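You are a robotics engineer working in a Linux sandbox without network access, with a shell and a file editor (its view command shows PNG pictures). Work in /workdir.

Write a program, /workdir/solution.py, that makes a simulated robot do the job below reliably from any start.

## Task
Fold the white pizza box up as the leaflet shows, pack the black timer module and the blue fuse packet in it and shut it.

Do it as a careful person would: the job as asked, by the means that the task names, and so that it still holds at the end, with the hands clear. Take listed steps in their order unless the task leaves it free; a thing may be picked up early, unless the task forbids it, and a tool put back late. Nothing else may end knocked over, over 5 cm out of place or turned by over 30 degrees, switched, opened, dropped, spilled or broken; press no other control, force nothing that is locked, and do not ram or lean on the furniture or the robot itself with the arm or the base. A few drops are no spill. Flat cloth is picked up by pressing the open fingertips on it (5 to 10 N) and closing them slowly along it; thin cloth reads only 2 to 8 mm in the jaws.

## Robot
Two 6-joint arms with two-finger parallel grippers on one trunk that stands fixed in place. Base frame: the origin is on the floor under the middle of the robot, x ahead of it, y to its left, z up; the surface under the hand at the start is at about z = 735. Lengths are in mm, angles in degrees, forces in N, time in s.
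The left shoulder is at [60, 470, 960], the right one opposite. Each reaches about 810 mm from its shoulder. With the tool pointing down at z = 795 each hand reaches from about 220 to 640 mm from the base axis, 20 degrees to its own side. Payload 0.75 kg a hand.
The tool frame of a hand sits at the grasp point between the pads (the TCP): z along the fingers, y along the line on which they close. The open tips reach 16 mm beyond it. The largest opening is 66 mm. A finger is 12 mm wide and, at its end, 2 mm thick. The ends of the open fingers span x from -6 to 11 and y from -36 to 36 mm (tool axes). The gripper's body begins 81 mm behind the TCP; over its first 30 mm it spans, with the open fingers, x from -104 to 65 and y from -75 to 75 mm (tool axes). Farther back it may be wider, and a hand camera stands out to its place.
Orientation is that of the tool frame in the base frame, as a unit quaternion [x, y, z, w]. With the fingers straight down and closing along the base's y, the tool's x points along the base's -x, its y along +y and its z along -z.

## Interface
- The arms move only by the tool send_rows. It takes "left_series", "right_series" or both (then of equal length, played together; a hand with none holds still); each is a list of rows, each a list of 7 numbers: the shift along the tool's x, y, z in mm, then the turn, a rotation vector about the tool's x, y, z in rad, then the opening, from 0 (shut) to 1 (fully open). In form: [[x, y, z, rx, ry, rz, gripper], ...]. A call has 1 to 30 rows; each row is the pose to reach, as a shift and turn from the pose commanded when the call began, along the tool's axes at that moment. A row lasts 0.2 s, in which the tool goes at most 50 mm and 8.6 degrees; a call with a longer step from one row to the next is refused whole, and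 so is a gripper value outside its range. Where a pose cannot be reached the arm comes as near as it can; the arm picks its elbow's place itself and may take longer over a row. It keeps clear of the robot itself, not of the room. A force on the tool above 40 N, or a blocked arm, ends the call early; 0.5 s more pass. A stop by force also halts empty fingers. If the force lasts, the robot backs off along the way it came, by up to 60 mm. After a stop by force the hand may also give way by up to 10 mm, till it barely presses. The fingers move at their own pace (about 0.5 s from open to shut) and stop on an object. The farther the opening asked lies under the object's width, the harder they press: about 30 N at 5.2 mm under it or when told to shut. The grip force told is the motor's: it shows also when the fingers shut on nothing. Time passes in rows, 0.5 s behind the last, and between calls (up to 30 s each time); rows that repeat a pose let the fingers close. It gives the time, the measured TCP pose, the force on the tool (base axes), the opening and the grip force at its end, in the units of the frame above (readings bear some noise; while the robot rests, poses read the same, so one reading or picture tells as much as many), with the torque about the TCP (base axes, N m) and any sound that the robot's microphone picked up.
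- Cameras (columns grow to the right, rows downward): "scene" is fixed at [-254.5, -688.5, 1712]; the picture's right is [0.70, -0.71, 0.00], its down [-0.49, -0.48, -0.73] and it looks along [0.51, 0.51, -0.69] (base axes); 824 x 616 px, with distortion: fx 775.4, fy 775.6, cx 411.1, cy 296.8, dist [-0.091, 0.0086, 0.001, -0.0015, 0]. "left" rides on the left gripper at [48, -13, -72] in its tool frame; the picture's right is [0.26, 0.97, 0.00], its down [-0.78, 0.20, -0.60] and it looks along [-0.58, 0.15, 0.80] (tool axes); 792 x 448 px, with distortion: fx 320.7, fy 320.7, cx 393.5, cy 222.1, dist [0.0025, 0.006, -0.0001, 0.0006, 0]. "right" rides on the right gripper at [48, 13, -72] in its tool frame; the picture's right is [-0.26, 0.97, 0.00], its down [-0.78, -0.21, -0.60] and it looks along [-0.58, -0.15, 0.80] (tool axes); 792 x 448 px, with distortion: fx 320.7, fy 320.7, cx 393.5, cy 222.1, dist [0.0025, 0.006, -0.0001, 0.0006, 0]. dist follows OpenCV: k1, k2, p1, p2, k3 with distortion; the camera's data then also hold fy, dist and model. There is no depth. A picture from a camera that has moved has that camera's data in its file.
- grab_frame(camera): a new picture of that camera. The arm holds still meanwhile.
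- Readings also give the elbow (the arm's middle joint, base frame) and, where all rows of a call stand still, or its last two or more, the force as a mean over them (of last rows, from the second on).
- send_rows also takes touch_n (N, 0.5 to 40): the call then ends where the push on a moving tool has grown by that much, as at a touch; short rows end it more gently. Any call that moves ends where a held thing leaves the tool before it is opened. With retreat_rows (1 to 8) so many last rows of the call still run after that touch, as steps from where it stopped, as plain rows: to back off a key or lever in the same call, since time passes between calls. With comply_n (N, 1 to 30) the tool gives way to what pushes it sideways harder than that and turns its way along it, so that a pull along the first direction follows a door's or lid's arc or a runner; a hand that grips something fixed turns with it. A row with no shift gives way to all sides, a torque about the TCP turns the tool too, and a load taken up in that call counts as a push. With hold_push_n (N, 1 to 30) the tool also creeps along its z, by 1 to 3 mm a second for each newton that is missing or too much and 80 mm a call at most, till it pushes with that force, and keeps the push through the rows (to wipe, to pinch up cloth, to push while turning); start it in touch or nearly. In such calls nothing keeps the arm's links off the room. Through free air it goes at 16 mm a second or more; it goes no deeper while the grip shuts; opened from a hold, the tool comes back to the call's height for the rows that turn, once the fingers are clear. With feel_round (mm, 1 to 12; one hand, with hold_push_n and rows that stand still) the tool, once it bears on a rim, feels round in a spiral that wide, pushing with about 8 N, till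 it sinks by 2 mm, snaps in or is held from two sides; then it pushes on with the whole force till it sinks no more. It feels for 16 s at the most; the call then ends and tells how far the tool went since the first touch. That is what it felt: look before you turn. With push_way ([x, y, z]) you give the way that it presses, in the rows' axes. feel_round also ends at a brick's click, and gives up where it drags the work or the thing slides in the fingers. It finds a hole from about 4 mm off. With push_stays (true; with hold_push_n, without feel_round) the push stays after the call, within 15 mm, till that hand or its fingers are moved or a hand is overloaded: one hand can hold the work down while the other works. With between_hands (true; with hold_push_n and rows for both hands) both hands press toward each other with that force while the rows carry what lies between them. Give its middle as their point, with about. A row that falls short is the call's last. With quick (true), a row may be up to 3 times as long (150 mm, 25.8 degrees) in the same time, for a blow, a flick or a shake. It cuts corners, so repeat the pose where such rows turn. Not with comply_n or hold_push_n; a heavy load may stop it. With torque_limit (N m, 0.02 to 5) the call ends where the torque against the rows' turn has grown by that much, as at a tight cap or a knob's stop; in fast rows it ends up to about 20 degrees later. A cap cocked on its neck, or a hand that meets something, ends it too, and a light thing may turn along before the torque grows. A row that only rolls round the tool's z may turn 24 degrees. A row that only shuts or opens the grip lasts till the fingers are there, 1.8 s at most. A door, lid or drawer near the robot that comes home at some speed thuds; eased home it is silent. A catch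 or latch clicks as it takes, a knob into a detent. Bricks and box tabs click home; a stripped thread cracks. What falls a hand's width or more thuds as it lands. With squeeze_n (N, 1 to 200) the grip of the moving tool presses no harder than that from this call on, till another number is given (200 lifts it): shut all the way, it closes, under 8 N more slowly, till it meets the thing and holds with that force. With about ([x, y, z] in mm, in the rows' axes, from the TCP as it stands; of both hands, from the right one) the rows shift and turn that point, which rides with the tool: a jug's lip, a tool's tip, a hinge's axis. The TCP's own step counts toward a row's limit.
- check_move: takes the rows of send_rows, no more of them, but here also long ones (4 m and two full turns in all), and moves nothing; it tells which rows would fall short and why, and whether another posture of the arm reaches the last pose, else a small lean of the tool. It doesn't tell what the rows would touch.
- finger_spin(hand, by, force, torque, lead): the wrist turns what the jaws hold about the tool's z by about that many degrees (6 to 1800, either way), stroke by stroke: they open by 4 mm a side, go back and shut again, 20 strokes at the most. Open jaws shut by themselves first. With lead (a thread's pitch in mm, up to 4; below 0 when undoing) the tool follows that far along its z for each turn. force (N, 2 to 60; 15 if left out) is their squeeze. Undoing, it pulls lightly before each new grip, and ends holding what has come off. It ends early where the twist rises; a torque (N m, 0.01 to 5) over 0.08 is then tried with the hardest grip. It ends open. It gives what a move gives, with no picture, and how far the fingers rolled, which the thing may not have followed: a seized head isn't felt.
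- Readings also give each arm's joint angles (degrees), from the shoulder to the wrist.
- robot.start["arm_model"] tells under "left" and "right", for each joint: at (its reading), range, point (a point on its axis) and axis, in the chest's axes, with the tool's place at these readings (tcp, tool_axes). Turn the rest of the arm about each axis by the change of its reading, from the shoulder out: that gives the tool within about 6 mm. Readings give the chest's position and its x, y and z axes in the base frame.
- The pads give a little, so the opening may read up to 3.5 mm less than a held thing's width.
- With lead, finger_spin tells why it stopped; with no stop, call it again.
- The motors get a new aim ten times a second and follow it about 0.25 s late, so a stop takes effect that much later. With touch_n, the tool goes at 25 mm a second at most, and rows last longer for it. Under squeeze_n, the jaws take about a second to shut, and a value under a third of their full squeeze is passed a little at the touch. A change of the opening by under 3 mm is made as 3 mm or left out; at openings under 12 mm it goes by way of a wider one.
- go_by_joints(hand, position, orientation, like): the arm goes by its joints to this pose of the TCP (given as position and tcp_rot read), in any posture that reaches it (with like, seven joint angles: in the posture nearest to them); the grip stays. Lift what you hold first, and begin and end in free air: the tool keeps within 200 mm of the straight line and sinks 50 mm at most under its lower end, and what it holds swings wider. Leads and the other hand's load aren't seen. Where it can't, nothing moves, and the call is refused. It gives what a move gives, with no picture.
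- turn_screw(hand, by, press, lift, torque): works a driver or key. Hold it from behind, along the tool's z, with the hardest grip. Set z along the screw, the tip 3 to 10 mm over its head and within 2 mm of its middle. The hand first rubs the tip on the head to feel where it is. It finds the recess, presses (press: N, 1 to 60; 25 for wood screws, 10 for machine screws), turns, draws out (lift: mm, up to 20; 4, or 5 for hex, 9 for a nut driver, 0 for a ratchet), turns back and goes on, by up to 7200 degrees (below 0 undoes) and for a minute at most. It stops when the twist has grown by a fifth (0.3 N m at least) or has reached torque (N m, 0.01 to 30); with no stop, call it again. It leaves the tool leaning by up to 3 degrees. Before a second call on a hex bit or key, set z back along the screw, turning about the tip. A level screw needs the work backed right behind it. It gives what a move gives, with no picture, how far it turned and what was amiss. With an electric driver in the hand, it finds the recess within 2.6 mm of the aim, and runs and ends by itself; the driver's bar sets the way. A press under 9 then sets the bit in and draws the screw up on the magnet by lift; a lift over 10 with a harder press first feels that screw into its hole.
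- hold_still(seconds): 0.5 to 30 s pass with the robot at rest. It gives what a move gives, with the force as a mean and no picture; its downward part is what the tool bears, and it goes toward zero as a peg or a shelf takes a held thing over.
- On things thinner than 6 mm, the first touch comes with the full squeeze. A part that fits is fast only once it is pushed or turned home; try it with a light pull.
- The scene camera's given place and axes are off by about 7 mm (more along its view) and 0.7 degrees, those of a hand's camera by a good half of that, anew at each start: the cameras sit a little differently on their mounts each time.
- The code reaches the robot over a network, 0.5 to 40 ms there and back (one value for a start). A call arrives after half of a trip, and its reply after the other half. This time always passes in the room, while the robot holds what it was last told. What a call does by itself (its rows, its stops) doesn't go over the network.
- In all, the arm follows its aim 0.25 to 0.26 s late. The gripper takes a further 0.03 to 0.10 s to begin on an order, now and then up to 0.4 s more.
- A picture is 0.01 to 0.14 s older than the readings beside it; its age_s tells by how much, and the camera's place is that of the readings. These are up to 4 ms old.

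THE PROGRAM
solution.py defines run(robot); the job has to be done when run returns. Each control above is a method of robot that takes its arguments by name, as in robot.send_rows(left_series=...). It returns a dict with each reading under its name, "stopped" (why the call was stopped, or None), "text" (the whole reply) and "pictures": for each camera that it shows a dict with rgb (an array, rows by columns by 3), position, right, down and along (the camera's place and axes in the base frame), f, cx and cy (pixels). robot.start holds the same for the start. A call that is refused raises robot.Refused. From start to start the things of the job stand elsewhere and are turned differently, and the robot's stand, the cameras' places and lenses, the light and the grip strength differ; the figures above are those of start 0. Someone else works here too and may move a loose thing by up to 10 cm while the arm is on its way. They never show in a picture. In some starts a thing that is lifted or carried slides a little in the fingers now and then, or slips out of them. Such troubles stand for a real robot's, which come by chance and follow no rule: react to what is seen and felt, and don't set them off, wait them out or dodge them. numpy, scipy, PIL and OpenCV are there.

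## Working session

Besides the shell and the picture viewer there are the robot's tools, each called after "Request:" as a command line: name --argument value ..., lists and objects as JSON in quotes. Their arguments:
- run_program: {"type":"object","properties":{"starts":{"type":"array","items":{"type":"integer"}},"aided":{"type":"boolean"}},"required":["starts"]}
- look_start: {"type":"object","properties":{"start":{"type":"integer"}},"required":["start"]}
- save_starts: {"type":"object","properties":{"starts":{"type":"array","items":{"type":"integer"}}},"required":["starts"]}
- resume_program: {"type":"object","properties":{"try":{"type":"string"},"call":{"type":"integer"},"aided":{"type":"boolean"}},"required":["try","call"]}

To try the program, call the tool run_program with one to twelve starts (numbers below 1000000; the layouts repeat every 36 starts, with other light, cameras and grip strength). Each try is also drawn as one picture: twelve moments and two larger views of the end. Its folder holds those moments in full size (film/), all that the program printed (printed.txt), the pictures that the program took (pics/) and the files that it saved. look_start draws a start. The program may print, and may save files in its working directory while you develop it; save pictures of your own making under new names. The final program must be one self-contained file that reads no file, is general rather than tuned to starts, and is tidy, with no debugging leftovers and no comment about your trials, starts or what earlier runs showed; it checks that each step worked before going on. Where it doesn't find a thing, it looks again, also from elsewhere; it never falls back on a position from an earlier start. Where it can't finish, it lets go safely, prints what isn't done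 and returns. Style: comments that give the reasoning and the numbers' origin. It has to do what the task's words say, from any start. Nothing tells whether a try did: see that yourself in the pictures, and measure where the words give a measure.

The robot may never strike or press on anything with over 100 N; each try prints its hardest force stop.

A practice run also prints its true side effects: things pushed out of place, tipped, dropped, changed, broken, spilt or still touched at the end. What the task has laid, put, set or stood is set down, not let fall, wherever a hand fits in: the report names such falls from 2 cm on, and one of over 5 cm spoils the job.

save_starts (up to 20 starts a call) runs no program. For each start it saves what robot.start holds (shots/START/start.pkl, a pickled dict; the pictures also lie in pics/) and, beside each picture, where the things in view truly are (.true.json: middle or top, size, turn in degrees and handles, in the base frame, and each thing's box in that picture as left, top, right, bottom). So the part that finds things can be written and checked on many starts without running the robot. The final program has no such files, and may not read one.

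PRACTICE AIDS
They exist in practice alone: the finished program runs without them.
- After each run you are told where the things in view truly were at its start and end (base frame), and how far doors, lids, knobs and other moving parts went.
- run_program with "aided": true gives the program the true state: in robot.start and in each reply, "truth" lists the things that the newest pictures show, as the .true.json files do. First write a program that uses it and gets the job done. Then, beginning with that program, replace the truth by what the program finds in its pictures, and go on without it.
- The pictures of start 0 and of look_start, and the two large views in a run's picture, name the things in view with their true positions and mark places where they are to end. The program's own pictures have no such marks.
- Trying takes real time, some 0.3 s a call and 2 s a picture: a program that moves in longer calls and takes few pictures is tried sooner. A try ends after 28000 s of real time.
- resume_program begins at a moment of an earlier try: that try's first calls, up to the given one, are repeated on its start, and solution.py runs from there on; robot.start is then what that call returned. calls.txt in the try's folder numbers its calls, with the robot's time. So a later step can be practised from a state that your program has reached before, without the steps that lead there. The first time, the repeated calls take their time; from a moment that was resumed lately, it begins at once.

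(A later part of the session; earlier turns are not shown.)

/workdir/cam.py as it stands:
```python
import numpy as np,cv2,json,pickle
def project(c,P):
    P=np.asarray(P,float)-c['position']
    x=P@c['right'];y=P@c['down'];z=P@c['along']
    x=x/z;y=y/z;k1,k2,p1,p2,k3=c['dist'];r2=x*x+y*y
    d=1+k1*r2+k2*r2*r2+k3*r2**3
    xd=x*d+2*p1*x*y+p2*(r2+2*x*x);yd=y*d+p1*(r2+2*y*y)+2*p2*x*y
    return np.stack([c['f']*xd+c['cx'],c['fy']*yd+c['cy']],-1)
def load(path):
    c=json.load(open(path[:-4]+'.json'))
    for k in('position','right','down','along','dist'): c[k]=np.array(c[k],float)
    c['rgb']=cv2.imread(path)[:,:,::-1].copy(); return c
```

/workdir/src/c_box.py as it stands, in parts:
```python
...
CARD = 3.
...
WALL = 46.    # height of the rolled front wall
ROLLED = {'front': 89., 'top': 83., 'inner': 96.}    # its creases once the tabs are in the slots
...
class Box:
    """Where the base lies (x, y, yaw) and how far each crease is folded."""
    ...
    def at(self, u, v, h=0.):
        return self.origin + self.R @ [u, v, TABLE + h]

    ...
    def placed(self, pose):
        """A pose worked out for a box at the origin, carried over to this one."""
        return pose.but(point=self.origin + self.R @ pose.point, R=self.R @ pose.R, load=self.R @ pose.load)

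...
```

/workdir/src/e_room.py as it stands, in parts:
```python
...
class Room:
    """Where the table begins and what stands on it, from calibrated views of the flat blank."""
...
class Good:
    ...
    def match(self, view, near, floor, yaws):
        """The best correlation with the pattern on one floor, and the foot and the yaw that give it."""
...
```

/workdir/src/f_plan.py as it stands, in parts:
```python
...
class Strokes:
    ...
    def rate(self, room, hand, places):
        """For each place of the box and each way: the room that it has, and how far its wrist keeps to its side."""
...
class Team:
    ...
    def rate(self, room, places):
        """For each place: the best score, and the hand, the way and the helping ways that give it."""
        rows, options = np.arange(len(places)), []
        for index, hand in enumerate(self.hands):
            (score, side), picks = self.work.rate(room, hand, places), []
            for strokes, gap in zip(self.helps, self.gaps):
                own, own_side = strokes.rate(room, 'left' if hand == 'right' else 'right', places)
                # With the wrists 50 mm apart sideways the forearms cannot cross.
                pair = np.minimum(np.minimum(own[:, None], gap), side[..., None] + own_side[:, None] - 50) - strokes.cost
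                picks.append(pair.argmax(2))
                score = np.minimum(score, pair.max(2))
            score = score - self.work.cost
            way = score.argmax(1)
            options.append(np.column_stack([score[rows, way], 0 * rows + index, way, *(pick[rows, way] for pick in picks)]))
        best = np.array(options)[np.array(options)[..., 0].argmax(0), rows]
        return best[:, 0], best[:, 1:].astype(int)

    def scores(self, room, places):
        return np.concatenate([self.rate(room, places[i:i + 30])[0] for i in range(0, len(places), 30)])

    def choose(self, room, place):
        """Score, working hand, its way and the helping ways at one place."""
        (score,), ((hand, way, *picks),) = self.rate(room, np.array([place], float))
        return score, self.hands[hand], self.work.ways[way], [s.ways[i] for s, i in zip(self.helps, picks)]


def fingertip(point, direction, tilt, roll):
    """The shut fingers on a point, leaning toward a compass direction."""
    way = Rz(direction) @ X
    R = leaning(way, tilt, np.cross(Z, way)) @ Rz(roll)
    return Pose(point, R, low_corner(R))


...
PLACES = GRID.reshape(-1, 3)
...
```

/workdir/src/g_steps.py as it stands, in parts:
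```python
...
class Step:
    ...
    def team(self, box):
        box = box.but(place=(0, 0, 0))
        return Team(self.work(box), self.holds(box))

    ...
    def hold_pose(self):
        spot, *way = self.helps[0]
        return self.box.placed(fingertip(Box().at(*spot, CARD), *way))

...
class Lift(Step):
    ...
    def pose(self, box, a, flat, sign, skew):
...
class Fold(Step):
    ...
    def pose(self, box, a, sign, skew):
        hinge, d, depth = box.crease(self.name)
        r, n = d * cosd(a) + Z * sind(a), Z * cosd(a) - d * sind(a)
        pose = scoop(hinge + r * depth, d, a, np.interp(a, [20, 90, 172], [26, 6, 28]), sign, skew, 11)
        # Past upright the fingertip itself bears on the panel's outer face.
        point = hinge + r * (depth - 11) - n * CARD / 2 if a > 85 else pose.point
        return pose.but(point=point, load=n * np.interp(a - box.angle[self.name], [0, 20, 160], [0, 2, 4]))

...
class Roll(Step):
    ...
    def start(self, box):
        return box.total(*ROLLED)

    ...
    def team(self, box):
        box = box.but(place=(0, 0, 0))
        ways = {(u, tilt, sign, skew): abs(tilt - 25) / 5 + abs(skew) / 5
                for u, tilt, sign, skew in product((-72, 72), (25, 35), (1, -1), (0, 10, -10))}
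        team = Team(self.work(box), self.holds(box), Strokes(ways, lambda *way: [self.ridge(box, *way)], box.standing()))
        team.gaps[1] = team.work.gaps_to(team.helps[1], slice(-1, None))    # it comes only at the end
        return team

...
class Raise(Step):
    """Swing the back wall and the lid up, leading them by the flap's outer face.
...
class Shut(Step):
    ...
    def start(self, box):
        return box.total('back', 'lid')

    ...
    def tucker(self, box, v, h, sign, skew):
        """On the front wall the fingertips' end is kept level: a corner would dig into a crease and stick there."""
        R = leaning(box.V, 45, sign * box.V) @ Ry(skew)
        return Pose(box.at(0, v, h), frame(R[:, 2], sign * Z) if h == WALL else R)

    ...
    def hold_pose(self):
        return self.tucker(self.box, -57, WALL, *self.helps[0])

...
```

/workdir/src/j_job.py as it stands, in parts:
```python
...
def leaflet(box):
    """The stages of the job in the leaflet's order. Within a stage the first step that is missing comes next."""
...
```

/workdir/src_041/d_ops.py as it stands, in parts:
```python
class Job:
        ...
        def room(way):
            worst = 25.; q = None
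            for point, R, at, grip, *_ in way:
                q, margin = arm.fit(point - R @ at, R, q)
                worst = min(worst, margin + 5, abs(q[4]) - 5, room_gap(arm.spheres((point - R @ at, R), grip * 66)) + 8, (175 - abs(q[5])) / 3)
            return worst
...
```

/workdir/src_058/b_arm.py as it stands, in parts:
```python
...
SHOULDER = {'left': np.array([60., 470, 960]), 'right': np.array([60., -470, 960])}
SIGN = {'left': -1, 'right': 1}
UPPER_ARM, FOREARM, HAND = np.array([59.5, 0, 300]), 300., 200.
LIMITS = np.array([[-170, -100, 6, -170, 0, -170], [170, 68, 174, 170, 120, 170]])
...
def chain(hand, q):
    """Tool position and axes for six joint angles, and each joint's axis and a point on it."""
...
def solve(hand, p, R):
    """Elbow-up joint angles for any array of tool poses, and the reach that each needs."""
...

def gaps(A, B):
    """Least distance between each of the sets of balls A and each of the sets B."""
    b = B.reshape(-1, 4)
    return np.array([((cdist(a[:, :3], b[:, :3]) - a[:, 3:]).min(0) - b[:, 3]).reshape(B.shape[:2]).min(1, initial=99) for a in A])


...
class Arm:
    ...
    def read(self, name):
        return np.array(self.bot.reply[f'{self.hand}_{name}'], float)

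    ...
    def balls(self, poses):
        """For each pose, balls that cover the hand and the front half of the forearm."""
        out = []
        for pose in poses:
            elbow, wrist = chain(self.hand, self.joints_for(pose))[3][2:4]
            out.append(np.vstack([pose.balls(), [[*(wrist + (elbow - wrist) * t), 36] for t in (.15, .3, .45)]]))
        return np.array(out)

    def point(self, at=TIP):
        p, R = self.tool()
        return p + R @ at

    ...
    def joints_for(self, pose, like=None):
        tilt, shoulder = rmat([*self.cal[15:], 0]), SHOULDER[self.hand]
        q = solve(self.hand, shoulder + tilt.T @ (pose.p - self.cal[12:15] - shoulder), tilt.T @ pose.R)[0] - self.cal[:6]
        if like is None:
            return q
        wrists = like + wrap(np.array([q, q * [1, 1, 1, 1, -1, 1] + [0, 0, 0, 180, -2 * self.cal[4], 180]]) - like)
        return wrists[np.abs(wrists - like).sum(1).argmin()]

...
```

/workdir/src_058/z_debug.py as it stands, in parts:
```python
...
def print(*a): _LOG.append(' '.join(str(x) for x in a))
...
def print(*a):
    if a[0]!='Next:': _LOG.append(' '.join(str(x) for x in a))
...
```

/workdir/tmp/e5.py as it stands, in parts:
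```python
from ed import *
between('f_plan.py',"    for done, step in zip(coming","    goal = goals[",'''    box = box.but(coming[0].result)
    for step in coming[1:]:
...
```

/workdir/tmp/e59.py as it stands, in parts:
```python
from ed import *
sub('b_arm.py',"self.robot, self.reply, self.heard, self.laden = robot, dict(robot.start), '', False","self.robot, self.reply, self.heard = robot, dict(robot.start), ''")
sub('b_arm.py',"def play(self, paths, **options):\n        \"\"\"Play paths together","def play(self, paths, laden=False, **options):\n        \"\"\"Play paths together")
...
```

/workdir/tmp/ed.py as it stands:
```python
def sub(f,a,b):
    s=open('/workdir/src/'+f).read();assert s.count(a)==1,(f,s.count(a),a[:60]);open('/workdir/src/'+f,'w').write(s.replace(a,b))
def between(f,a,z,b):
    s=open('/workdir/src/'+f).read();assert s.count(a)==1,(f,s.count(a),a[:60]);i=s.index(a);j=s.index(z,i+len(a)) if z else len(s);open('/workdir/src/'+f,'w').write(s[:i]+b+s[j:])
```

```bash
cd /workdir; grep -l "would touch\|would meet" runs/05*/log.txt runs/06*/log.txt runs/05[89]*/printed.txt; grep -B6 -A1 "would touch\|would meet" runs/069_start{177,186,198}/log.txt | grep -v "look" | cut -c 15-220
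```

```text
runs/051_start10/log.txt
runs/051_start5/log.txt
runs/051_start6/log.txt
runs/052_start11/log.txt
runs/052_start14/log.txt
runs/052_start2/log.txt
runs/053_start54/log.txt
runs/053_start55/log.txt
runs/053_start57/log.txt
runs/053_start58/log.txt
runs/053_start61/log.txt
runs/055_start63/log.txt
runs/055_start66/log.txt
runs/055_start69/log.txt
runs/055_start71/log.txt
runs/061_start149/log.txt
runs/069_start177/log.txt
runs/069_start186/log.txt
runs/069_start198/log.txt
runs/058_start103/printed.txt
runs/058_start130/printed.txt
runs/059_start146/printed.txt
177/log.txt-slide [-20.6 -20.9 -10.6] 2 ((1, 1, -15),) right
177/log.txt-    glance 416 right 44/48 [-0.7  1.2 -0.2] off [-0.4  1.3 -0. ] 
177/log.txt-STEP raise back 4 ['left', (1, 0), [((-30, 0), 150, 27, -90)]]
177/log.txt-    glance 429 right 12/12 [ 1.3 -1.5  0.1] off [ 1.6 -1.7  0. ] 
177/log.txt-    glance 431 left 30/30 [0.3 1.1 0.2] off [ 2.  -0.6  0.2] 
177/log.txt:Trying again: the arms would touch

186/log.txt-slide [-23.7  -0.6   9.4] 1 ((-1, -1, 15),) left
186/log.txt-    glance 531 left 42/45 [-0.4 -2.1 -0.1] off [-0.5 -2.   0. ] to-5 in+5
186/log.txt-STEP raise back 7 ['right', (-1, 0), [((30, 0), 30, 27, 90)]]
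186/log.txt-    glance 545 left 8/8 [ 0.4 -1.  -0.1] off [-0.2 -1.3 -0.1] to-5 in+5 li+3
186/log.txt-    glance 547 right 24/24 [ 0.4  0.4 -0.2] off [ 0.2 -0.9 -0.3] to-5 in+5
186/log.txt:Trying again: the arms would touch
186/log.txt-STEP raise back 3 ['right', (-1, 0), [((30, 0), 30, 27, 90)]]
186/log.txt-    glance 556 left 8/8 [ 0.5 -1.3 -0. ] off [-0.2 -1.8 -0.2] to-5 in+5 fl+3
186/log.txt-    glance 558 right 29/29 [ 1.   0.6 -0.4] off [ 0.8 -1.2 -0.5] to-5 in+5
186/log.txt:Trying again: the arms would touch

198/log.txt-slide [-19.9 -18.2 -10. ] 3 ((1, 1, -15),) right
198/log.txt-    glance 394 right 44/46 [ 0.2  0.4 -0.1] off [0.4 0.8 0.1] to-3 in+3
198/log.txt-STEP raise back 3 ['left', (1, 0), [((-30, 0), 150, 27, -90)]]
198/log.txt-    glance 405 right 12/13 [ 1.  -0.7 -0.2] off [ 0.9 -0.8 -0.2] to-3 in+3 li+3
198/log.txt-    glance 407 left 26/26 [0.2 0.2 0.5] off [ 1.1 -0.7  0.3] to-3 in+3
198/log.txt:Trying again: the arms would touch
198/log.txt-STEP raise back 3 ['left', (1, 0), [((-30, 0), 150, 27, -90)]]
198/log.txt-    glance 419 right 14/14 [ 1.1 -0.8  0.2] off [ 1.2 -0.4  0.1] to-3 in+3
198/log.txt-    glance 421 left 23/24 [ 0.3 -0.   0.2] off [ 1.6 -0.4  0.3] to-3 in+3
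198/log.txt:  [key] 427 left hand ou row 1 (row 1: the arm would meet the other arm; short by 6.0 mm and 0.0 degrees)
198/log.txt:Trying again: row 1 (row 1: the arm would meet the other arm; short by 6.0 mm and 0.0 degrees)
```

```bash
cd /workdir; cat py lib.py | head -60; cat > tmp/t91.py <<'E'
from lib import *
for run,place,hand,way,help_ in (('069_start177',(338,-80,0),'left',(1,0),((-30,0),150,27,-90)),('069_start186',(341,79,170),'right',(-1,0),((30,0),30,27,90))):
    st=pickle.load(open(f'/workdir/runs/{run}/state.pkl','rb'))
    box=Box(place,{**ROLLED,'flap':50,'wing-':95,'wing+':98,**{k+t:89.5 for k in('side','front ear','back ear') for t in'-+'}})
    s=Raise();other='left' if hand=='right' else 'right'
    def balls(h,pose):
        q=solve(h,pose.p,pose.R)[0];elbow,wrist=chain(h,q)[3][2:4]
        return np.vstack([pose.balls(), [[*(wrist + (elbow - wrist) * t), 36] for t in (.15, .3, .45)]]),q
    spot,*w=help_;B,q=balls(other,box.placed(fingertip(Box().at(*spot,CARD),*w)));print(q,B[15:16],B[-3:])
    for a in (0,20,40,60,80,90,100):
        A,q=balls(hand,s.pose(box,a,*way));D=cdist(A[:,:3],B[:,:3])-A[:,3:]-B[:,3];i,j=np.unravel_index(D.argmin(),D.shape)
        print(a,round(D.min(),1),i,j,len(A),'hands',round(D[:-3,:-3].min(),1),A[i],B[j])
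E
./py tmp/t91.py
```

```text
#!/bin/bash
cd /workdir; PYTHONPATH=/workdir:$PYTHONPATH exec python3 "$@"
import glob
exec(''.join(open(f).read() for f in sorted(glob.glob('/workdir/src/[a-y]_*.py'))))
import pickle,json,time,sys
np.set_printoptions(precision=1,suppress=True,linewidth=200)
from cam import load
def draw(view,box,k=1):
    im=cv2.resize(np.uint8(view.rgb)[...,::-1],None,fx=k,fy=k,interpolation=cv2.INTER_CUBIC);e=Edges(view,box,2)
    for p,c in zip(e.pixel,e.confirmed()): cv2.circle(im,tuple(np.int32(((p+.5)*k-.5)*16)),int(16*1.2),(0,200,0) if c else (0,0,255),-1,cv2.LINE_AA,4)
    return im
class Replay:
    """Plays back a recorded try, whatever the arguments."""
    class Refused(Exception): pass
    def __init__(s,run):
        s.dir=sorted(glob.glob(f'/workdir/runs/{run}*'),key=len)[0]; s.rec=pickle.load(open(s.dir+'/rec.pkl','rb')); s.i=0
        s.pics=[p for p in sorted(glob.glob(s.dir+'/pics/*.png'),key=lambda p:int(p.split('/')[-1].split('_')[0])) if not p.split('/')[-1].startswith('000')]; s.k=0
        s.start=dict(s.rec[0][2])
    def __getattr__(s,name):
        def f(**kw):
            while s.rec[s.i][0]!=name and (name=='grab_frame' or s.rec[s.i][0]!='grab_frame'): s.i+=1
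            k,a,r=s.rec[s.i]
            if k!=name: return dict(s.last)
            if name=='send_rows':
                while s.i+1<len(s.rec) and s.rec[s.i+1][0]=='send_rows': s.i+=1
                k,a,r=s.rec[s.i]
            s.i+=1; r=dict(r)
            if name=='grab_frame': r['pictures']={a['camera']:load(s.pics[s.k])}; s.k+=1
            else: s.last=r
            return r
        return f
def frames_of(run):
    """All grabbed pictures of a try: (call, camera, picture, last readings, truth so far)."""
    r=Replay(run); out=[]; reply={}; truth={}
    for i,(k,a,x) in enumerate(r.rec):
        reply={**reply,**x}
        for e in x.get('truth') or []: truth={**truth,e['name'].replace('white pizza box ',''):dict(e,n=i+1)}
        if k=='grab_frame': out.append((i+1,a['camera'],r.pics[r.k],reply,truth)); r.k+=1
    return out
class _B: pass
def looks(run):
    """{call: (views, last box, result, true box)} for each look of a try."""
    d=sorted(glob.glob(f'/workdir/runs/{run}*'))[0];st=pickle.load(open(d+'/state.pkl','rb'));F=frames_of(run);out={}
    n0=min(st['marks']) if not F or F[0][0]<min(st['marks']) and 'RESUME=(' in open(d+'/solution.py').read() else 0
    n0=int(re.search(r'RESUME=\((\d+)',open(d+'/solution.py').read())[1]) if n0 else 0
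    def view(n):
        (_,c,p,reply,_),=[f for f in F if f[0]+n0==n];bot=_B();bot.reply=reply;arm=Arm(bot,c);arm.cal=st['cal'][c=='right'];return View(load(p),*arm.camera())
    for n,(place,angle,result,stage) in st['marks'].items():
        try: out[n]=([view(n+1),view(n+2)],Box(place,angle),result,Box(*st['truth'][n]) if n in st.get('truth',{}) else None)
        except ValueError: pass
    return out
def pic(run,n):
    """View and state of call n of a try."""
    d=sorted(glob.glob(f'/workdir/runs/{run}*'),key=len)[0];st=pickle.load(open(d+'/state.pkl','rb'));F=frames_of(d.split('/')[-1]+'/')if 0 else frames_of(d.split('/')[-1])
    src=open(d+'/solution.py').read();n0=int(re.search(r'RESUME=\((\d+)',src)[1]) if 'RESUME=(' in src else 0
    (_,c,p,reply,truth),=[f for f in F if f[0]+n0==n];bot=_B();bot.reply=reply;arm=Arm(bot,c);arm.cal=st['cal'][c=='right'];return View(load(p),*arm.camera()),st,arm,truth
TN={'white pizza box':('base',0,0),'front wall':('front',0,-83.2),'wall top':('top',0,-108.2),'inner wall':('inner',0,-132.5),'back wall':('back',0,83.3),'lid':('lid',0,161.3),'lid flap':('flap',0,234.9)}
for w,s,t in(('left',-1,'-'),('right',1,'+')):
    TN.update({w+' side':('side'+t,s*113.2,0),w+' front ear':('front ear'+t,s*113,-85.3),w+' back ear':('back ear'+t,s*113,82.6),w+' lid wing':('wing'+t,s*102.7,164)})
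def truth_box(T,st):
[ 45.7  44.2  88.3  31.   58.7 146.8] [[ 390.1 -131.2  931.    36. ]] [[ 366.9 -154.9  961.4   36. ]
 [ 343.8 -178.7  991.8   36. ]
 [ 320.6 -202.5 1022.2   36. ]]
0 135.6 21 12 25 hands 135.6 [339.2 105.3 803.   11. ] [366.7 -59.9 821.5  22. ]
20 121.8 21 12 25 hands 121.8 [339.2  88.7 854.8  11. ] [366.7 -59.9 821.5  22. ]
40 97.4 21 5 25 hands 97.4 [339.2  53.6 898.9  11. ] [311.8 -66.3 862.   20. ]
60 69.8 21 5 25 hands 69.8 [339.2   3.8 929.2  11. ] [311.8 -66.3 862.   20. ]
80 47.2 21 15 25 hands 47.2 [339.2 -53.  944.6  11. ] [ 390.1 -131.2  931.    36. ]
90 25.5 21 15 25 hands 25.5 [339.2 -81.9 946.5  11. ] [ 390.1 -131.2  931.    36. ]
100 9.3 20 22 25 hands 12.4 [340.2 -99.8 963.7  16. ] [ 366.9 -154.9  961.4   36. ]
[ 45.7  46.5  83.5  27.3  64.6 140.7] [[401.2 120.3 931.   36. ]] [[ 377.1  145.   959.9   36. ]
 [ 353.   169.7  988.8   36. ]
 [ 328.9  194.4 1017.7   36. ]]
0 135.6 18 12 25 hands 135.6 [ 310.  -103.7  803.    11. ] [365.8  54.2 821.5  22. ]
20 121.8 18 12 25 hands 121.8 [312.9 -87.4 854.8  11. ] [365.8  54.2 821.5  22. ]
40 97.4 18 9 25 hands 97.4 [319.  -52.8 898.9  11. ] [312.8  70.1 862.   20. ]
60 69.8 18 9 25 hands 69.8 [327.7  -3.7 929.2  11. ] [312.8  70.1 862.   20. ]
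80 47.2 18 15 25 hands 47.2 [337.6  52.2 944.6  11. ] [401.2 120.3 931.   36. ]
90 24.2 17 22 25 hands 25.5 [343.   77.2 966.5  16. ] [377.1 145.  959.9  36. ]
100 4.0 17 22 25 hands 12.4 [346.7  98.1 963.7  16. ] [377.1 145.  959.9  36. ]
```

```bash
cd /workdir; for f in runs/055*/log.txt runs/061*/log.txt; do awk -v f=$f '/^STEP|^slide/{s=$0} /would touch|would meet/{print f, s, "|", $0}' $f; done | cut -c 6-200; for f in runs/05[89]*/printed.txt; do awk -v f=$f '/^Next/{s=$0} /went wrong/{print f, s, "|", $0}' $f; done | cut -c 6-180
cat > tmp/t92.py <<'E'
from lib import *
st=pickle.load(open('/workdir/runs/069_start177/state.pkl','rb'));room=Room.__new__(Room);room.__dict__.update(st['room'])
def balls(h,pose):
    q=solve(h,pose.p,pose.R)[0];elbow,wrist=chain(h,q)[3][2:4]
    return np.vstack([pose.balls(), [[*(wrist + (elbow - wrist) * t), 36] for t in (.15, .3, .45)]])
A={**ROLLED,'flap':50,'wing-':95,'wing+':98,**{k+t:89.5 for k in('side','front ear','back ear') for t in'-+'}}
for extra in (0,4,7):
    class R2(Raise):
        def stages(s,box): return np.linspace(box.angle['back'],100+extra,6)
    s=R2();team=s.team(Box((0,0,0),A));P=PLACES[(np.abs(PLACES[:,2])<=50)&(PLACES[:,0]<480)&(PLACES[:,1]<80)];sc=team.scores(room,P);print(extra,(sc>3).sum(),(sc>8).sum())
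    for place in ((340,-80,0),(340,-80,10),(360,-40,0),(380,-40,0),(380,-20,10),(400,0,20),(400,-60,-20),(360,-60,10)):
        box=Box(place,A);score,hand,way,(h,)=team.choose(room,place);other='left' if hand=='right' else 'right'
        spot,*w=h;B=balls(other,box.placed(fingertip(Box().at(*spot,CARD),*w)))
        print('  ',place,round(score,1),hand,way,h,round(min(gaps(balls(hand,s.pose(box,a,*way))[None],B[None])[0,0] for a in (90,95,100)),1))
E
./py tmp/t92.py
```

```text
055_start63/log.txt STEP ear front ear- 6 ['left', (1, 0, 0), [((50, 130), 120, 27, -90)]] | Trying again: the arms would touch
055_start66/log.txt STEP ear front ear- 10 ['left', (1, 0, 0), [((50, 130), 120, 27, -90)]] | Trying again: the arms would touch
055_start69/log.txt STEP raise back 8 ['right', (-1, 0), [((30, 0), 30, 27, 90)]] |   [key] 432 right hand o row 29 (row 29: the arm would meet the other arm; short by 6.0 mm and 0.0 degrees)
055_start69/log.txt STEP raise back 8 ['right', (-1, 0), [((30, 0), 30, 27, 90)]] | Trying again: row 29 (row 29: the arm would meet the other arm; short by 6.0 mm and 0.0 degrees)
055_start71/log.txt STEP ear front ear- 5 ['left', (1, 0, 0), [((50, 130), 120, 27, -90)]] | Trying again: the arms would touch
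061_start149/log.txt STEP raise back 10 ['left', (1, 0), [((-30, 0), 150, 27, -90)]] |   [key] 537 left hand ou row 2 (row 2: the arm would meet the other arm; short by 3.0 mm and 0.0 degrees)
061_start149/log.txt STEP raise back 10 ['left', (1, 0), [((-30, 0), 150, 27, -90)]] | trouble row 2 (row 2: the arm would meet the other arm; short by 3.0 mm and 0.0 degrees)
061_start149/log.txt STEP raise back 4 ['left', (1, 0), [((-30, 0), 150, 27, -90)]] |   [key] 607 left hand ou row 1 (row 1: the arm would meet the other arm; short by 3.0 mm and 0.0 degrees)
061_start149/log.txt STEP raise back 4 ['left', (1, 0), [((-30, 0), 150, 27, -90)]] | trouble row 1 (row 1: the arm would meet the other arm; short by 3.0 mm and 0.0 degrees)
058_start103/printed.txt Next: tip front | That went wrong: stopped in row 10 (left hand): the held thing left the tool; the commanded pose is now the measured one
058_start103/printed.txt Next: roll front | That went wrong: row 5 (row 5: the arm would meet the robot's body; short by 9.0 mm and 1.0 degrees)
058_start103/printed.txt Next: tip flap | That went wrong: stopped in row 8 (right hand): the held thing left the tool; the commanded pose is now the measured one
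058_start130/printed.txt Next: fold flap | That went wrong: row 5 (row 5: the arm would meet the robot's body; short by 5.0 mm and 1.0 degrees)
059_start137/printed.txt Next: pack timer module | That went wrong: stopped in row 8 (right hand): the held thing left the tool; the commanded pose is now the measured one
059_start137/printed.txt Next: pack fuse packet | That went wrong: row 1 (row 1: the arm can't take that pose from this posture; short by 0.0 mm and 3.0 degrees)
059_start146/printed.txt Next: raise back | That went wrong: row 28 (row 28: the arm would meet the other arm; short by 4.0 mm and 0.0 degrees)
059_start152/printed.txt Next: shut lid | That went wrong: the flap did not go in
059_start152/printed.txt Next: shut lid | That went wrong: the box was not seen
059_start152/printed.txt Next: shut lid | That went wrong: the box was not seen
059_start152/printed.txt Next: shut lid | That went wrong: the box was not seen
059_start152/printed.txt Next: shut lid | That went wrong: the flap did not go in
059_start158/printed.txt Next: pack timer module | That went wrong: the timer module is no longer where it was
059_start158/printed.txt Next: shut lid | That went wrong: the box was not seen
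059_start164/printed.txt Next: pack fuse packet | That went wrong: the fuse packet is no longer where it was
059_start170/printed.txt  | That went wrong: stopped in row 15 (right hand): the force on the tool passed its limit at 40 N (the readings are from after the stop); the command
0 358 108
   (340, -80, 0) 7.4 left (1, 0) ((-30, 0), 150, 27, -90) 9.2
   (340, -80, 10) 9.1 left (1, 0) ((-30, 0), 150, 27, -90) 4.0
   (360, -40, 0) 9.5 left (1, 0) ((30, 0), 30, 27, 90) 14.6
   (380, -40, 0) 10.6 left (1, 0) ((30, 0), 30, 27, 90) 14.6
   (380, -20, 10) 10.7 left (1, 0) ((30, 0), 30, 27, 90) 14.6
   (400, 0, 20) 7.4 left (1, 0) ((30, 0), 30, 27, 90) 14.6
   (400, -60, -20) 5.8 left (1, -15) ((0, 15), 90, 27, 90) 13.2
   (360, -60, 10) 8.8 left (1, 0) ((0, 15), 90, 27, 90) 12.9
4 270 0
   (340, -80, 0) 1.1 left (1, 0) ((0, 0), 150, 27, -90) 25.0
   (340, -80, 10) 4.2 left (1, 0) ((0, 0), 150, 27, -90) 17.1
   (360, -40, 0) 7.8 left (1, 0) ((30, 0), 30, 27, 90) 14.6
   (380, -40, 0) 7.8 left (1, 0) ((30, 0), 30, 27, 90) 14.6
   (380, -20, 10) 7.8 left (1, 0) ((30, 0), 30, 27, 90) 14.6
   (400, 0, 20) 7.4 left (1, 0) ((30, 0), 30, 27, 90) 14.6
   (400, -60, -20) 1.3 left (1, -15) ((-30, 0), 60, 27, -90) 46.5
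   (360, -60, 10) 3.9 left (1, 0) ((30, 0), 30, 27, 90) 14.6
7 236 0
   (340, -80, 0) -3.5 left (1, 0) ((0, 0), 150, 27, -90) 25.0
   (340, -80, 10) 0.5 left (1, 0) ((0, 0), 150, 27, -90) 17.1
   (360, -40, 0) 4.0 left (1, 0) ((0, 0), 30, 27, 90) 36.6
   (380, -40, 0) 4.0 left (1, 0) ((0, 0), 30, 27, 90) 36.6
   (380, -20, 10) 4.0 left (1, 0) ((0, 0), 30, 27, 90) 36.6
   (400, 0, 20) 4.0 left (1, 0) ((0, 0), 30, 27, 90) 36.6
   (400, -60, -20) 0.7 left (1, -15) ((-30, 0), 60, 27, -90) 46.5
   (360, -60, 10) 3.2 left (1, 0) ((30, 0), 120, 27, 90) 42.2
```

```bash
cd /workdir; cat > tmp/t93.py <<'E'
from lib import *
def balls(h,pose):
    q=solve(h,pose.p,pose.R)[0];elbow,wrist=chain(h,q)[3][2:4]
    return np.vstack([pose.balls(), [[*(wrist + (elbow - wrist) * t), 36] for t in (.15, .3, .45)]])
out=[]
for d in sorted(glob.glob('/workdir/runs/05[56]_*')+glob.glob('/workdir/runs/06[09]_*')):
    st=pickle.load(open(d+'/state.pkl','rb'));L=open(d+'/log.txt').read().splitlines();S={str(s):s for s in sum(leaflet(Box(st['place'])),[])}
    for i,l in enumerate(L):
        if m:=re.match(r'\s+look (\d+)',l): mark=int(m[1])
        if m:=re.match(r'STEP (.*?) (-?\d+) (\[.*)',l):
            s=S[m[1]]
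            if isinstance(s,Pack): continue
            hand,way,helps=eval(m[3]);box=Box(*st['truth'][mark]);other='left' if hand=='right' else 'right'
            s.eyes=type('E',(),{'box':box});s.way=way;s.helps=helps
            try:
                if isinstance(s,Shut):
                    W=[s.at(a) for a in (s.start(box),135,146,150,156,166)];H=[s.tucker(box,*x,*helps[0]) for x in ((-57, WALL), (-57, WALL), (-57, WALL), (-92, 100), (-47, 68), (-51, 50))]
                else: W=[s.at(a) for a in s.stages(box)];H=[s.hold_pose()]*len(W)
            except Exception as e: print(e);continue
            g=[];hh=[]
            for w,h in zip(W,H):
                A,B=balls(hand,w),balls(other,h);D=cdist(A[:,:3],B[:,:3])-A[:,3:]-B[:,3];g.append(min(D[-3:].min(),D[:,-3:].min()));hh.append(D[:-3,:-3].min())
            bad=''
            for x in L[i+1:]:
                if x.startswith('  look'): break
                if 'would touch' in x or 'other arm' in x: bad='BAD'
            out.append((round(min(g)),round(min(hh)),d[14:],m[1],m[2],hand,way,helps[0],bad))
out.sort();print(len(out))
for o in out[:28]+[o for o in out[28:] if o[-1]]: print(*o)
E
./py tmp/t93.py
```

```text
754
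3 12 055_start69 raise back 8 right (-1, 0) ((30, 0), 30, 27, 90) BAD
4 12 069_start186 raise back 3 right (-1, 0) ((30, 0), 30, 27, 90) BAD
4 12 069_start186 raise back 7 right (-1, 0) ((30, 0), 30, 27, 90) BAD
6 11 069_start177 raise back 4 left (1, 0) ((-30, 0), 150, 27, -90) BAD
9 12 055_start59 raise back 11 left (1, 0) ((-30, 0), 150, 27, -90) 
9 12 069_start198 raise back 3 left (1, 0) ((-30, 0), 150, 27, -90) BAD
9 12 069_start198 raise back 3 left (1, 0) ((-30, 0), 150, 27, -90) BAD
10 12 056_start64 raise back 10 left (1, 0) ((-30, 0), 150, 27, -90) 
29 13 056_start51 raise back 9 right (-1, 0) ((0, 15), 90, 27, -90) 
32 11 056_start39 raise back 7 left (1, 0) ((30, 0), 30, 27, 90) 
32 28 056_start66 tip flap 11 left (1, 1, -30) ((0, 238), 210, 15, 0) 
32 28 060_start188 tip flap 6 right (-1, 1, 0) ((0, 238), 120, 27, 0) 
33 12 055_start40 raise back 5 left (1, 15) ((0, 15), 90, 27, 90) 
33 15 069_start201 tip front 9 left (-1, 1, -30) ((0, -88), 60, 27, 0) 
33 27 069_start183 tip wing+ 3 right (-1, -1, 0) ((106, 175), 0, 27, 90) 
33 28 055_start66 tip flap 12 left (1, 1, -30) ((0, 238), 210, 15, 0) 
33 29 069_start174 tip flap 11 left (1, 1, -30) ((0, 238), 210, 15, 0) 
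34 11 055_start68 raise back 7 left (1, 0) ((30, 0), 30, 27, 90) 
34 11 069_start189 raise back 8 left (1, 0) ((30, 0), 30, 27, 90) 
35 12 056_start45 raise back 10 left (1, 0) ((30, 0), 30, 27, 90) 
35 12 069_start183 raise back 10 left (1, 0) ((30, 0), 30, 27, 90) 
36 13 055_start71 raise back 10 left (1, 0) ((30, 0), 30, 27, 90) 
37 13 056_start71 raise back 7 left (1, 0) ((30, 0), 30, 27, 90) 
37 13 069_start177 raise back 8 left (1, 0) ((30, 0), 30, 27, 90) 
37 33 055_start67 tip wing+ 4 right (-1, -1, 0) ((106, 175), 0, 27, -90) 
37 33 069_start201 tip wing+ 5 right (-1, -1, 0) ((106, 175), 0, 27, -90) 
38 13 055_start63 raise back 10 left (1, 0) ((30, 0), 30, 27, 90) 
38 14 056_start42 raise back 9 left (1, 0) ((30, 0), 30, 27, 90) 
87 17 055_start63 ear front ear- 6 left (1, 0, 0) ((50, 130), 120, 27, -90) BAD
87 17 055_start71 ear front ear- 5 left (1, 0, 0) ((50, 130), 120, 27, -90) BAD
88 17 055_start66 ear front ear- 10 left (1, 0, 0) ((50, 130), 120, 27, -90) BAD
```

```bash
cd /workdir; cat > tmp/e6.py <<'E'
from ed import *
sub('b_arm.py','''def gaps(A, B):''','''def forearm_balls(hand, q):
    elbow, wrist = chain(hand, q)[3][2:4]
    return np.array([[*(wrist + (elbow - wrist) * t), 36] for t in (.15, .3, .45)])


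def gaps(A, B):''')
between('b_arm.py','''        out = []
        for pose in poses:
            elbow''','''
    def point(''','''        return np.array([np.vstack([pose.balls(), forearm_balls(self.hand, self.joints_for(pose))]) for pose in poses])
''')
between('f_plan.py','''    def choose(self''','''

def fingertip(''','''    def forearm_room(self, place, hand, way, pick):
        """Room between the working hand at the end of its stroke and the other arm's forearm."""
        work, hold = (Box(place).placed(poses[-1]) for poses in (self.work.poses[way], self.helps[0].poses[pick]))
        forearm = forearm_balls(OTHER[hand], solve(OTHER[hand], hold.p, hold.R)[0])
        return gaps(work.balls()[None], forearm[None]).min()

    def choose(self, room, place):
        """Score, working hand, its way and the helping ways at one place. The rating knows only the hands,
        so pairs of ways are struck out till the forearm has the 20 mm that the robot's own check may ask for."""
        for _ in range(30):
            (score,), ((hand, way, *picks),) = self.rate(room, np.array([place], float))
            if not picks or self.forearm_room(place, self.hands[hand], way, picks[0]) > 20:
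                break
            self.gaps[0][way, picks[0]] = -99
        return score, self.hands[hand], self.work.ways[way], [s.ways[i] for s, i in zip(self.helps, picks)]
''')
sub('f_plan.py',"strokes.rate(room, 'left' if hand == 'right' else 'right', places)","strokes.rate(room, OTHER[hand], places)")
sub('b_arm.py',"SIGN = {'left': -1, 'right': 1}\n","SIGN, OTHER = {'left': -1, 'right': 1}, {'left': 'right', 'right': 'left'}\n")
E
cd tmp; python3 e6.py; cd ..; sed -i 's/for extra in (0,4,7)/for extra in (0,)/' tmp/t92.py; time ./py tmp/t92.py; grep -n "wi--9\|wi-=" runs/069_start177/log.txt | sed -n 10,24p | cut -c 1-200; grep -A3 "foldwi\|STEP fold wing-" runs/069_start204/log.txt | cut -c 1-220;  grep -B3 -A3 "STEP ear back ear+ 17" runs/069_start204/log.txt | cut -c 1-220
```

```text
0 358 108
   (340, -80, 0) 7.4 left (1, 0) ((0, 15), 90, 27, 90) 12.9
   (340, -80, 10) 8.8 left (1, 0) ((0, 15), 90, 27, 90) 12.9
   (360, -40, 0) 9.5 left (1, 0) ((30, 0), 30, 27, 90) 14.6
   (380, -40, 0) 10.6 left (1, 0) ((30, 0), 30, 27, 90) 14.6
   (380, -20, 10) 10.7 left (1, 0) ((30, 0), 30, 27, 90) 14.6
   (400, 0, 20) 7.4 left (1, 0) ((30, 0), 30, 27, 90) 14.6
   (400, -60, -20) 5.8 left (1, -15) ((0, 15), 90, 27, 90) 13.2
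   (360, -60, 10) 8.8 left (1, 0) ((0, 15), 90, 27, 90) 12.9
122:  look 453 fr=89 to=82 in=97 li=2 fl=50 si-=91 fe-=90 be-=89 wi-=92 si+=90 fe+=90 be+=88 wi+=100 |[341.2 -78.3  10.1] off [ 0.4 -0.7  0.2] wi--9 275/328 1.6s BAD
125:    glance 458 right 16/17 [0.4 1.7 0.1] off [0.8 0.9 0.3] wi--9
126:  look 467 fr=89 to=82 in=97 li=2 fl=50 si-=91 fe-=90 be-=89 wi-=92 si+=90 fe+=90 be+=88 wi+=100 |[459.8  24.2  70.8] off [-0.5  0.4  0.2]  308/343 0.2s 
129:  look 481 fr=89 to=82 in=97 li=2 fl=50 si-=91 fe-=90 be-=89 wi-=92 si+=90 fe+=90 be+=88 wi+=100 |[459.   38.9  89.7] off [-0.  -0.5  0.2]  291/341 0.1s 
133:  look 492 fr=89 to=82 in=97 li=2 fl=50 si-=91 fe-=90 be-=89 wi-=92 si+=90 fe+=90 be+=88 wi+=100 |[439.8  41.8  39.8] off [ 0.1 -0.1  0.2]  350/383 0.2s 
136:  look 504 fr=89 to=82 in=97 li=2 fl=50 si-=90 fe-=90 be-=89 wi-=92 si+=90 fe+=90 be+=88 wi+=100 |[365.  -38.    0.5] off [0.2 0.2 0.2]  347/372 0.1s 
140:  look 521 fr=89 to=82 in=97 ba=44 li=5 fl=51 si-=90 fe-=90 be-=89 wi-=92 si+=90 fe+=90 be+=89 wi+=100 |[365.7 -37.2   0.6] off [-0.1  0.   0.1] li+4 298/320 3.0s 
148:  look 552 fr=89 to=82 in=97 ba=44 li=5 fl=51 si-=90 fe-=90 be-=89 wi-=92 si+=90 fe+=90 be+=89 wi+=100 |[365.7 -37.2   0.6] off [ 0.2 -0.5  0.2]  307/339 0.2s 
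155:  look 582 fr=89 to=82 in=97 ba=44 li=5 fl=51 si-=90 fe-=90 be-=89 wi-=92 si+=90 fe+=90 be+=89 wi+=100 |[366.5 -35.8   0.6] off [ 0.3 -0.5  0.1]  292/341 0.2s 
170:  look 612 fr=89 to=82 in=97 ba=87 li=95 fl=84 si-=90 fe-=90 be-=89 wi-=92 si+=90 fe+=90 be+=89 wi+=98 |[368.5 -34.3   0.9] off [0.9 0.2 0.1]  231/300 2.5s 
172:  look 616 fr=89 to=82 in=97 ba=87 li=95 fl=84 si-=90 fe-=90 be-=89 wi-=92 si+=90 fe+=90 be+=89 wi+=98 |[368.5 -34.3   0.9] off [-0.1  0.1  0.1]  225/297 0.2s 
STEP fold wing- 10 ['right', (-1, -15), [((20, 140), 120, 27, -90)]]
    glance 386 left 19/22 [0.2 0.7 0.4] off [ 0.3 -1.3  0.3] 
    glance 388 right 25/26 [-0.9  0.1 -0.2] off [-0.7 -1.1  0.2] 
  look 396 fr=89 to=83 in=96 fl=50 si-=90 fe-=90 be-=88 wi-=101 si+=90 fe+=90 be+=82 wi+=100 |[360.9  80.9 159.9] off [-0.1 -0.6  0.2]  316/362 0.6s 
    glance 388 right 25/26 [-0.9  0.1 -0.2] off [-0.7 -1.1  0.2] 
  look 396 fr=89 to=83 in=96 fl=50 si-=90 fe-=90 be-=88 wi-=101 si+=90 fe+=90 be+=82 wi+=100 |[360.9  80.9 159.9] off [-0.1 -0.6  0.2]  316/362 0.6s 
-- stage 5 done, robot 916 s, real 1308 s
STEP ear back ear+ 17 ['left', (1, 0, 0), [((0, 175), 330, 27, 90)]]
    glance 401 right 27/33 [-1.   0.3  0. ] off [-1.2 -0.3  0.2] 
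    glance 403 left 57/64 [ 1.8  0.1 -0.1] off [ 0.6 -0.2  0.1] 
  look 412 fr=89 to=83 in=96 fl=50 si-=90 fe-=90 be-=88 wi-=101 si+=90 fe+=90 be+=88 wi+=100 |[361.1  81.4 160.1] off [ 0.2 -1.   0. ]  304/330 0.4s 
real	0m2.809s
user	0m2.713s
sys	0m0.292s
```

```bash
cd /workdir; grep -B2 -A4 "STEP lift side- 20" runs/069_start186/log.txt | cut -c 1-220; grep -A22 "STEP raise back" runs/069_start192/log.txt | cut -c 1-220; grep -A8 "STEP raise back" runs/069_start189/log.txt | cut -c 1-220; ./py tmp/t82.py 069
```

```text
    glance 158 left 53/54 [-0.3  0.7 -0. ] off [ 0.2 -0.1 -0. ] si+-3
  look 167 si-=86 fe-=-9 be-=-9 si+=14 |[366.9  25.1 -90.7] off [ 0.1 -0.5  0. ] si--83 fe-+16 be-+15 317/331 0.4s BAD
STEP lift side- 20 ['right', (False, -1, 0), [((-110.5, 0), 0, 15, -90)]]
    glance 172 left 25/56 [0. 0. 0.] off [ 0.1 -0.5  0. ] si--83 fe-+16 be-+15
    glance 174 right 82/95 [ 0.6 -0.4 -0.1] off [ 0.6 -0.8 -0.1] si--83 fe-+16 be-+14
  look 182 si-=85 fe-=-9 be-=-9 si+=16 |[368.2  30.6 -91.2] off [ 0.2 -0.  -0.1]  389/392 1.3s 
STEP fold side+ 9 ['right', (-1, 0), [((-35, -35), 90, 40, 0)]]
STEP raise back 4 ['right', (-1, 15), [((-30, 0), 150, 27, -90)]]
    glance 453 left 11/13 [0.5 0.5 0.1] off [-0.2  0.3  0.3] to-5 in+5 ba-3 li+3 fl-3
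    glance 455 right 37/39 [-0.2 -0.1 -0.3] off [-0.4  0.3 -0. ] to-5 in+5 li+3
  look 463 fr=89 to=88 in=91 ba=47 fl=50 si-=90 fe-=90 be-=90 wi-=100 si+=89 fe+=90 be+=90 wi+=98 |[401.3  39.2 150.2] off [-0.9 -0.3  0. ] to-5 in+5 ba-9 li+12 wi--3 261/330 5.5s BAD
-- stage 6 done, robot 1089 s, real 1567 s
goal [440. -40. 120.] 9
slide [ 39.6 -78.8 -30.2] 7 ((1, 1, 0),) left
    glance 467 left 45/64 [ 0.7 -0.7 -0.1] off [-0.2 -1.  -0.1] to-5 in+5 ba-9 li+12
  look 476 fr=89 to=88 in=91 ba=46 fl=50 si-=90 fe-=90 be-=90 wi-=100 si+=89 fe+=90 be+=90 wi+=98 |[440.8 -42.5 119.8] off [-0.9 -0.7  0.1] to-5 ba-3 li+5 294/382 1.4s 
STEP pack timer module 9 ['right', (270, -15), []]
    find 482 timer module True 0.86 [ 420.3 -312.6  744. ] 144
    find 484 timer module True 0.91 [ 419.7 -313.4  744. ] 142
    near 486 timer module True 0.9
    glance 490 right 20/20 [-1.4 -0.8  0. ] off [-2.2 -1.5  0.1] to-5 in+5 li+5
    find 496 timer module True 0.92 [448.3 -78.4 738. ] 120
  look 498 #500 fr=89 to=88 in=91 ba=46 fl=50 si-=90 fe-=90 be-=90 wi-=100 si+=89 fe+=90 be+=90 wi+=98 |[440.8 -42.5 119.8] LOST
Trying again: the box was not seen
  look 502 fr=89 to=88 in=91 ba=46 fl=50 si-=90 fe-=90 be-=90 wi-=100 si+=89 fe+=90 be+=90 wi+=98 |[440.7 -42.5 119.9] off [-1.   0.3  0. ] to-5 in+5 fl+3 235/292 0.2s 
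STEP pack fuse packet 4 ['right', (270, -15), []]
    find 507 fuse packet True 0.91 [ 468.9 -250.7  744. ] 142
    find 509 fuse packet True 0.9 [ 468.3 -251.5  744. ] 142
    near 511 fuse packet True 0.85
    glance 515 right 17/17 [ 0.5 -0.8  0.1] off [-0.6 -0.6  0.1] to-5 in+5
STEP raise back 8 ['left', (1, 0), [((30, 0), 30, 27, 90)]]
    glance 403 right 11/12 [-0.7 -0.8 -0.3] off [-0.1 -0.5 -0.2] 
    glance 405 left 25/27 [0.9 0.6 0.4] off [0.8 0.1 0.2] 
  look 412 fr=89 to=81 in=98 ba=32 li=8 fl=55 si-=91 fe-=90 be-=89 wi-=98 si+=89 fe+=90 be+=88 wi+=99 |[360.7 -39.7   0.4] off [1.1 0.7 0.4]  291/308 2.1s 
-- stage 6 done, robot 992 s, real 1416 s
STEP pack timer module 13 ['right', (90, -15), []]
    find 417 timer module True 0.89 [ 391.1 -248.3  744. ] -18
    find 419 timer module True 0.92 [ 392.3 -247.7  744. ] -18
    near 424 timer module True 0.9
069.174 644 OK  46 l 30:[39.8 70.3] F[-3.7  1.6] 91/54 10:[46.2 46.2] F[6.6 7.2] 91/62
069.177 612 OK  49 l 30:[47.9 65.1] F[-3.6  1. ] 91/54 9:[47.3 46.5] F[6.8 5.4] 91/62
069.180 634 OK  46 l 30:[41.6 68.3] F[-3.4  1.3] 91/55 10:[46.4 47.3] F[5.6 8.3] 91/62
069.183 523 OK  50 l 30:[46.9 64.8] F[-3.2  1.8] 91/55 9:[47.  45.7] F[5.5 4.1] 91/63
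069.186 692 OK  46 l 30:[43.2 68.6] F[-4.6  0.7] 91/54 10:[48.6 46.4] F[7.7 7.5] 91/61
069.189 502 OK  40 l 30:[36.6 73.9] F[-4.1  0.5] 91/53 11:[47.3 46.3] F[3.  3.5] 91/61
069.192 574 OK  46 r 30:[41.8 69.7] F[-4.4  0.1] 91/56 10:[47.2 50.8] F[9.9 9.8] 91/60
069.195 523 OK  45 l 30:[42.7 69. ] F[-3.4  0.3] 91/54 10:[49.1 45.4] F[5.3 5.5] 91/61
069.198 515 OK  35 l 30:[27.6 83.6] F[-3.9  0.9] 91/52 13:[47.4 46.7] F[5.6 4.9] 91/62
069.201 556 OK  52 l 30:[46.1 65.2] F[-3.9  1.8] 91/56 9:[46.3 46.5] F[6.7 7. ] 91/63
069.204 571 OK  46 l 30:[43.3 69.1] F[-3.3  1.6] 91/54 10:[46.4 51. ] F[4.8 5.4] 91/57
069.207 596 OK  43 l 30:[36.1 72.2] F[-3.5  0. ] 91/54 11:[48.1 45.6] F[5.3 2.6] 91/62
```

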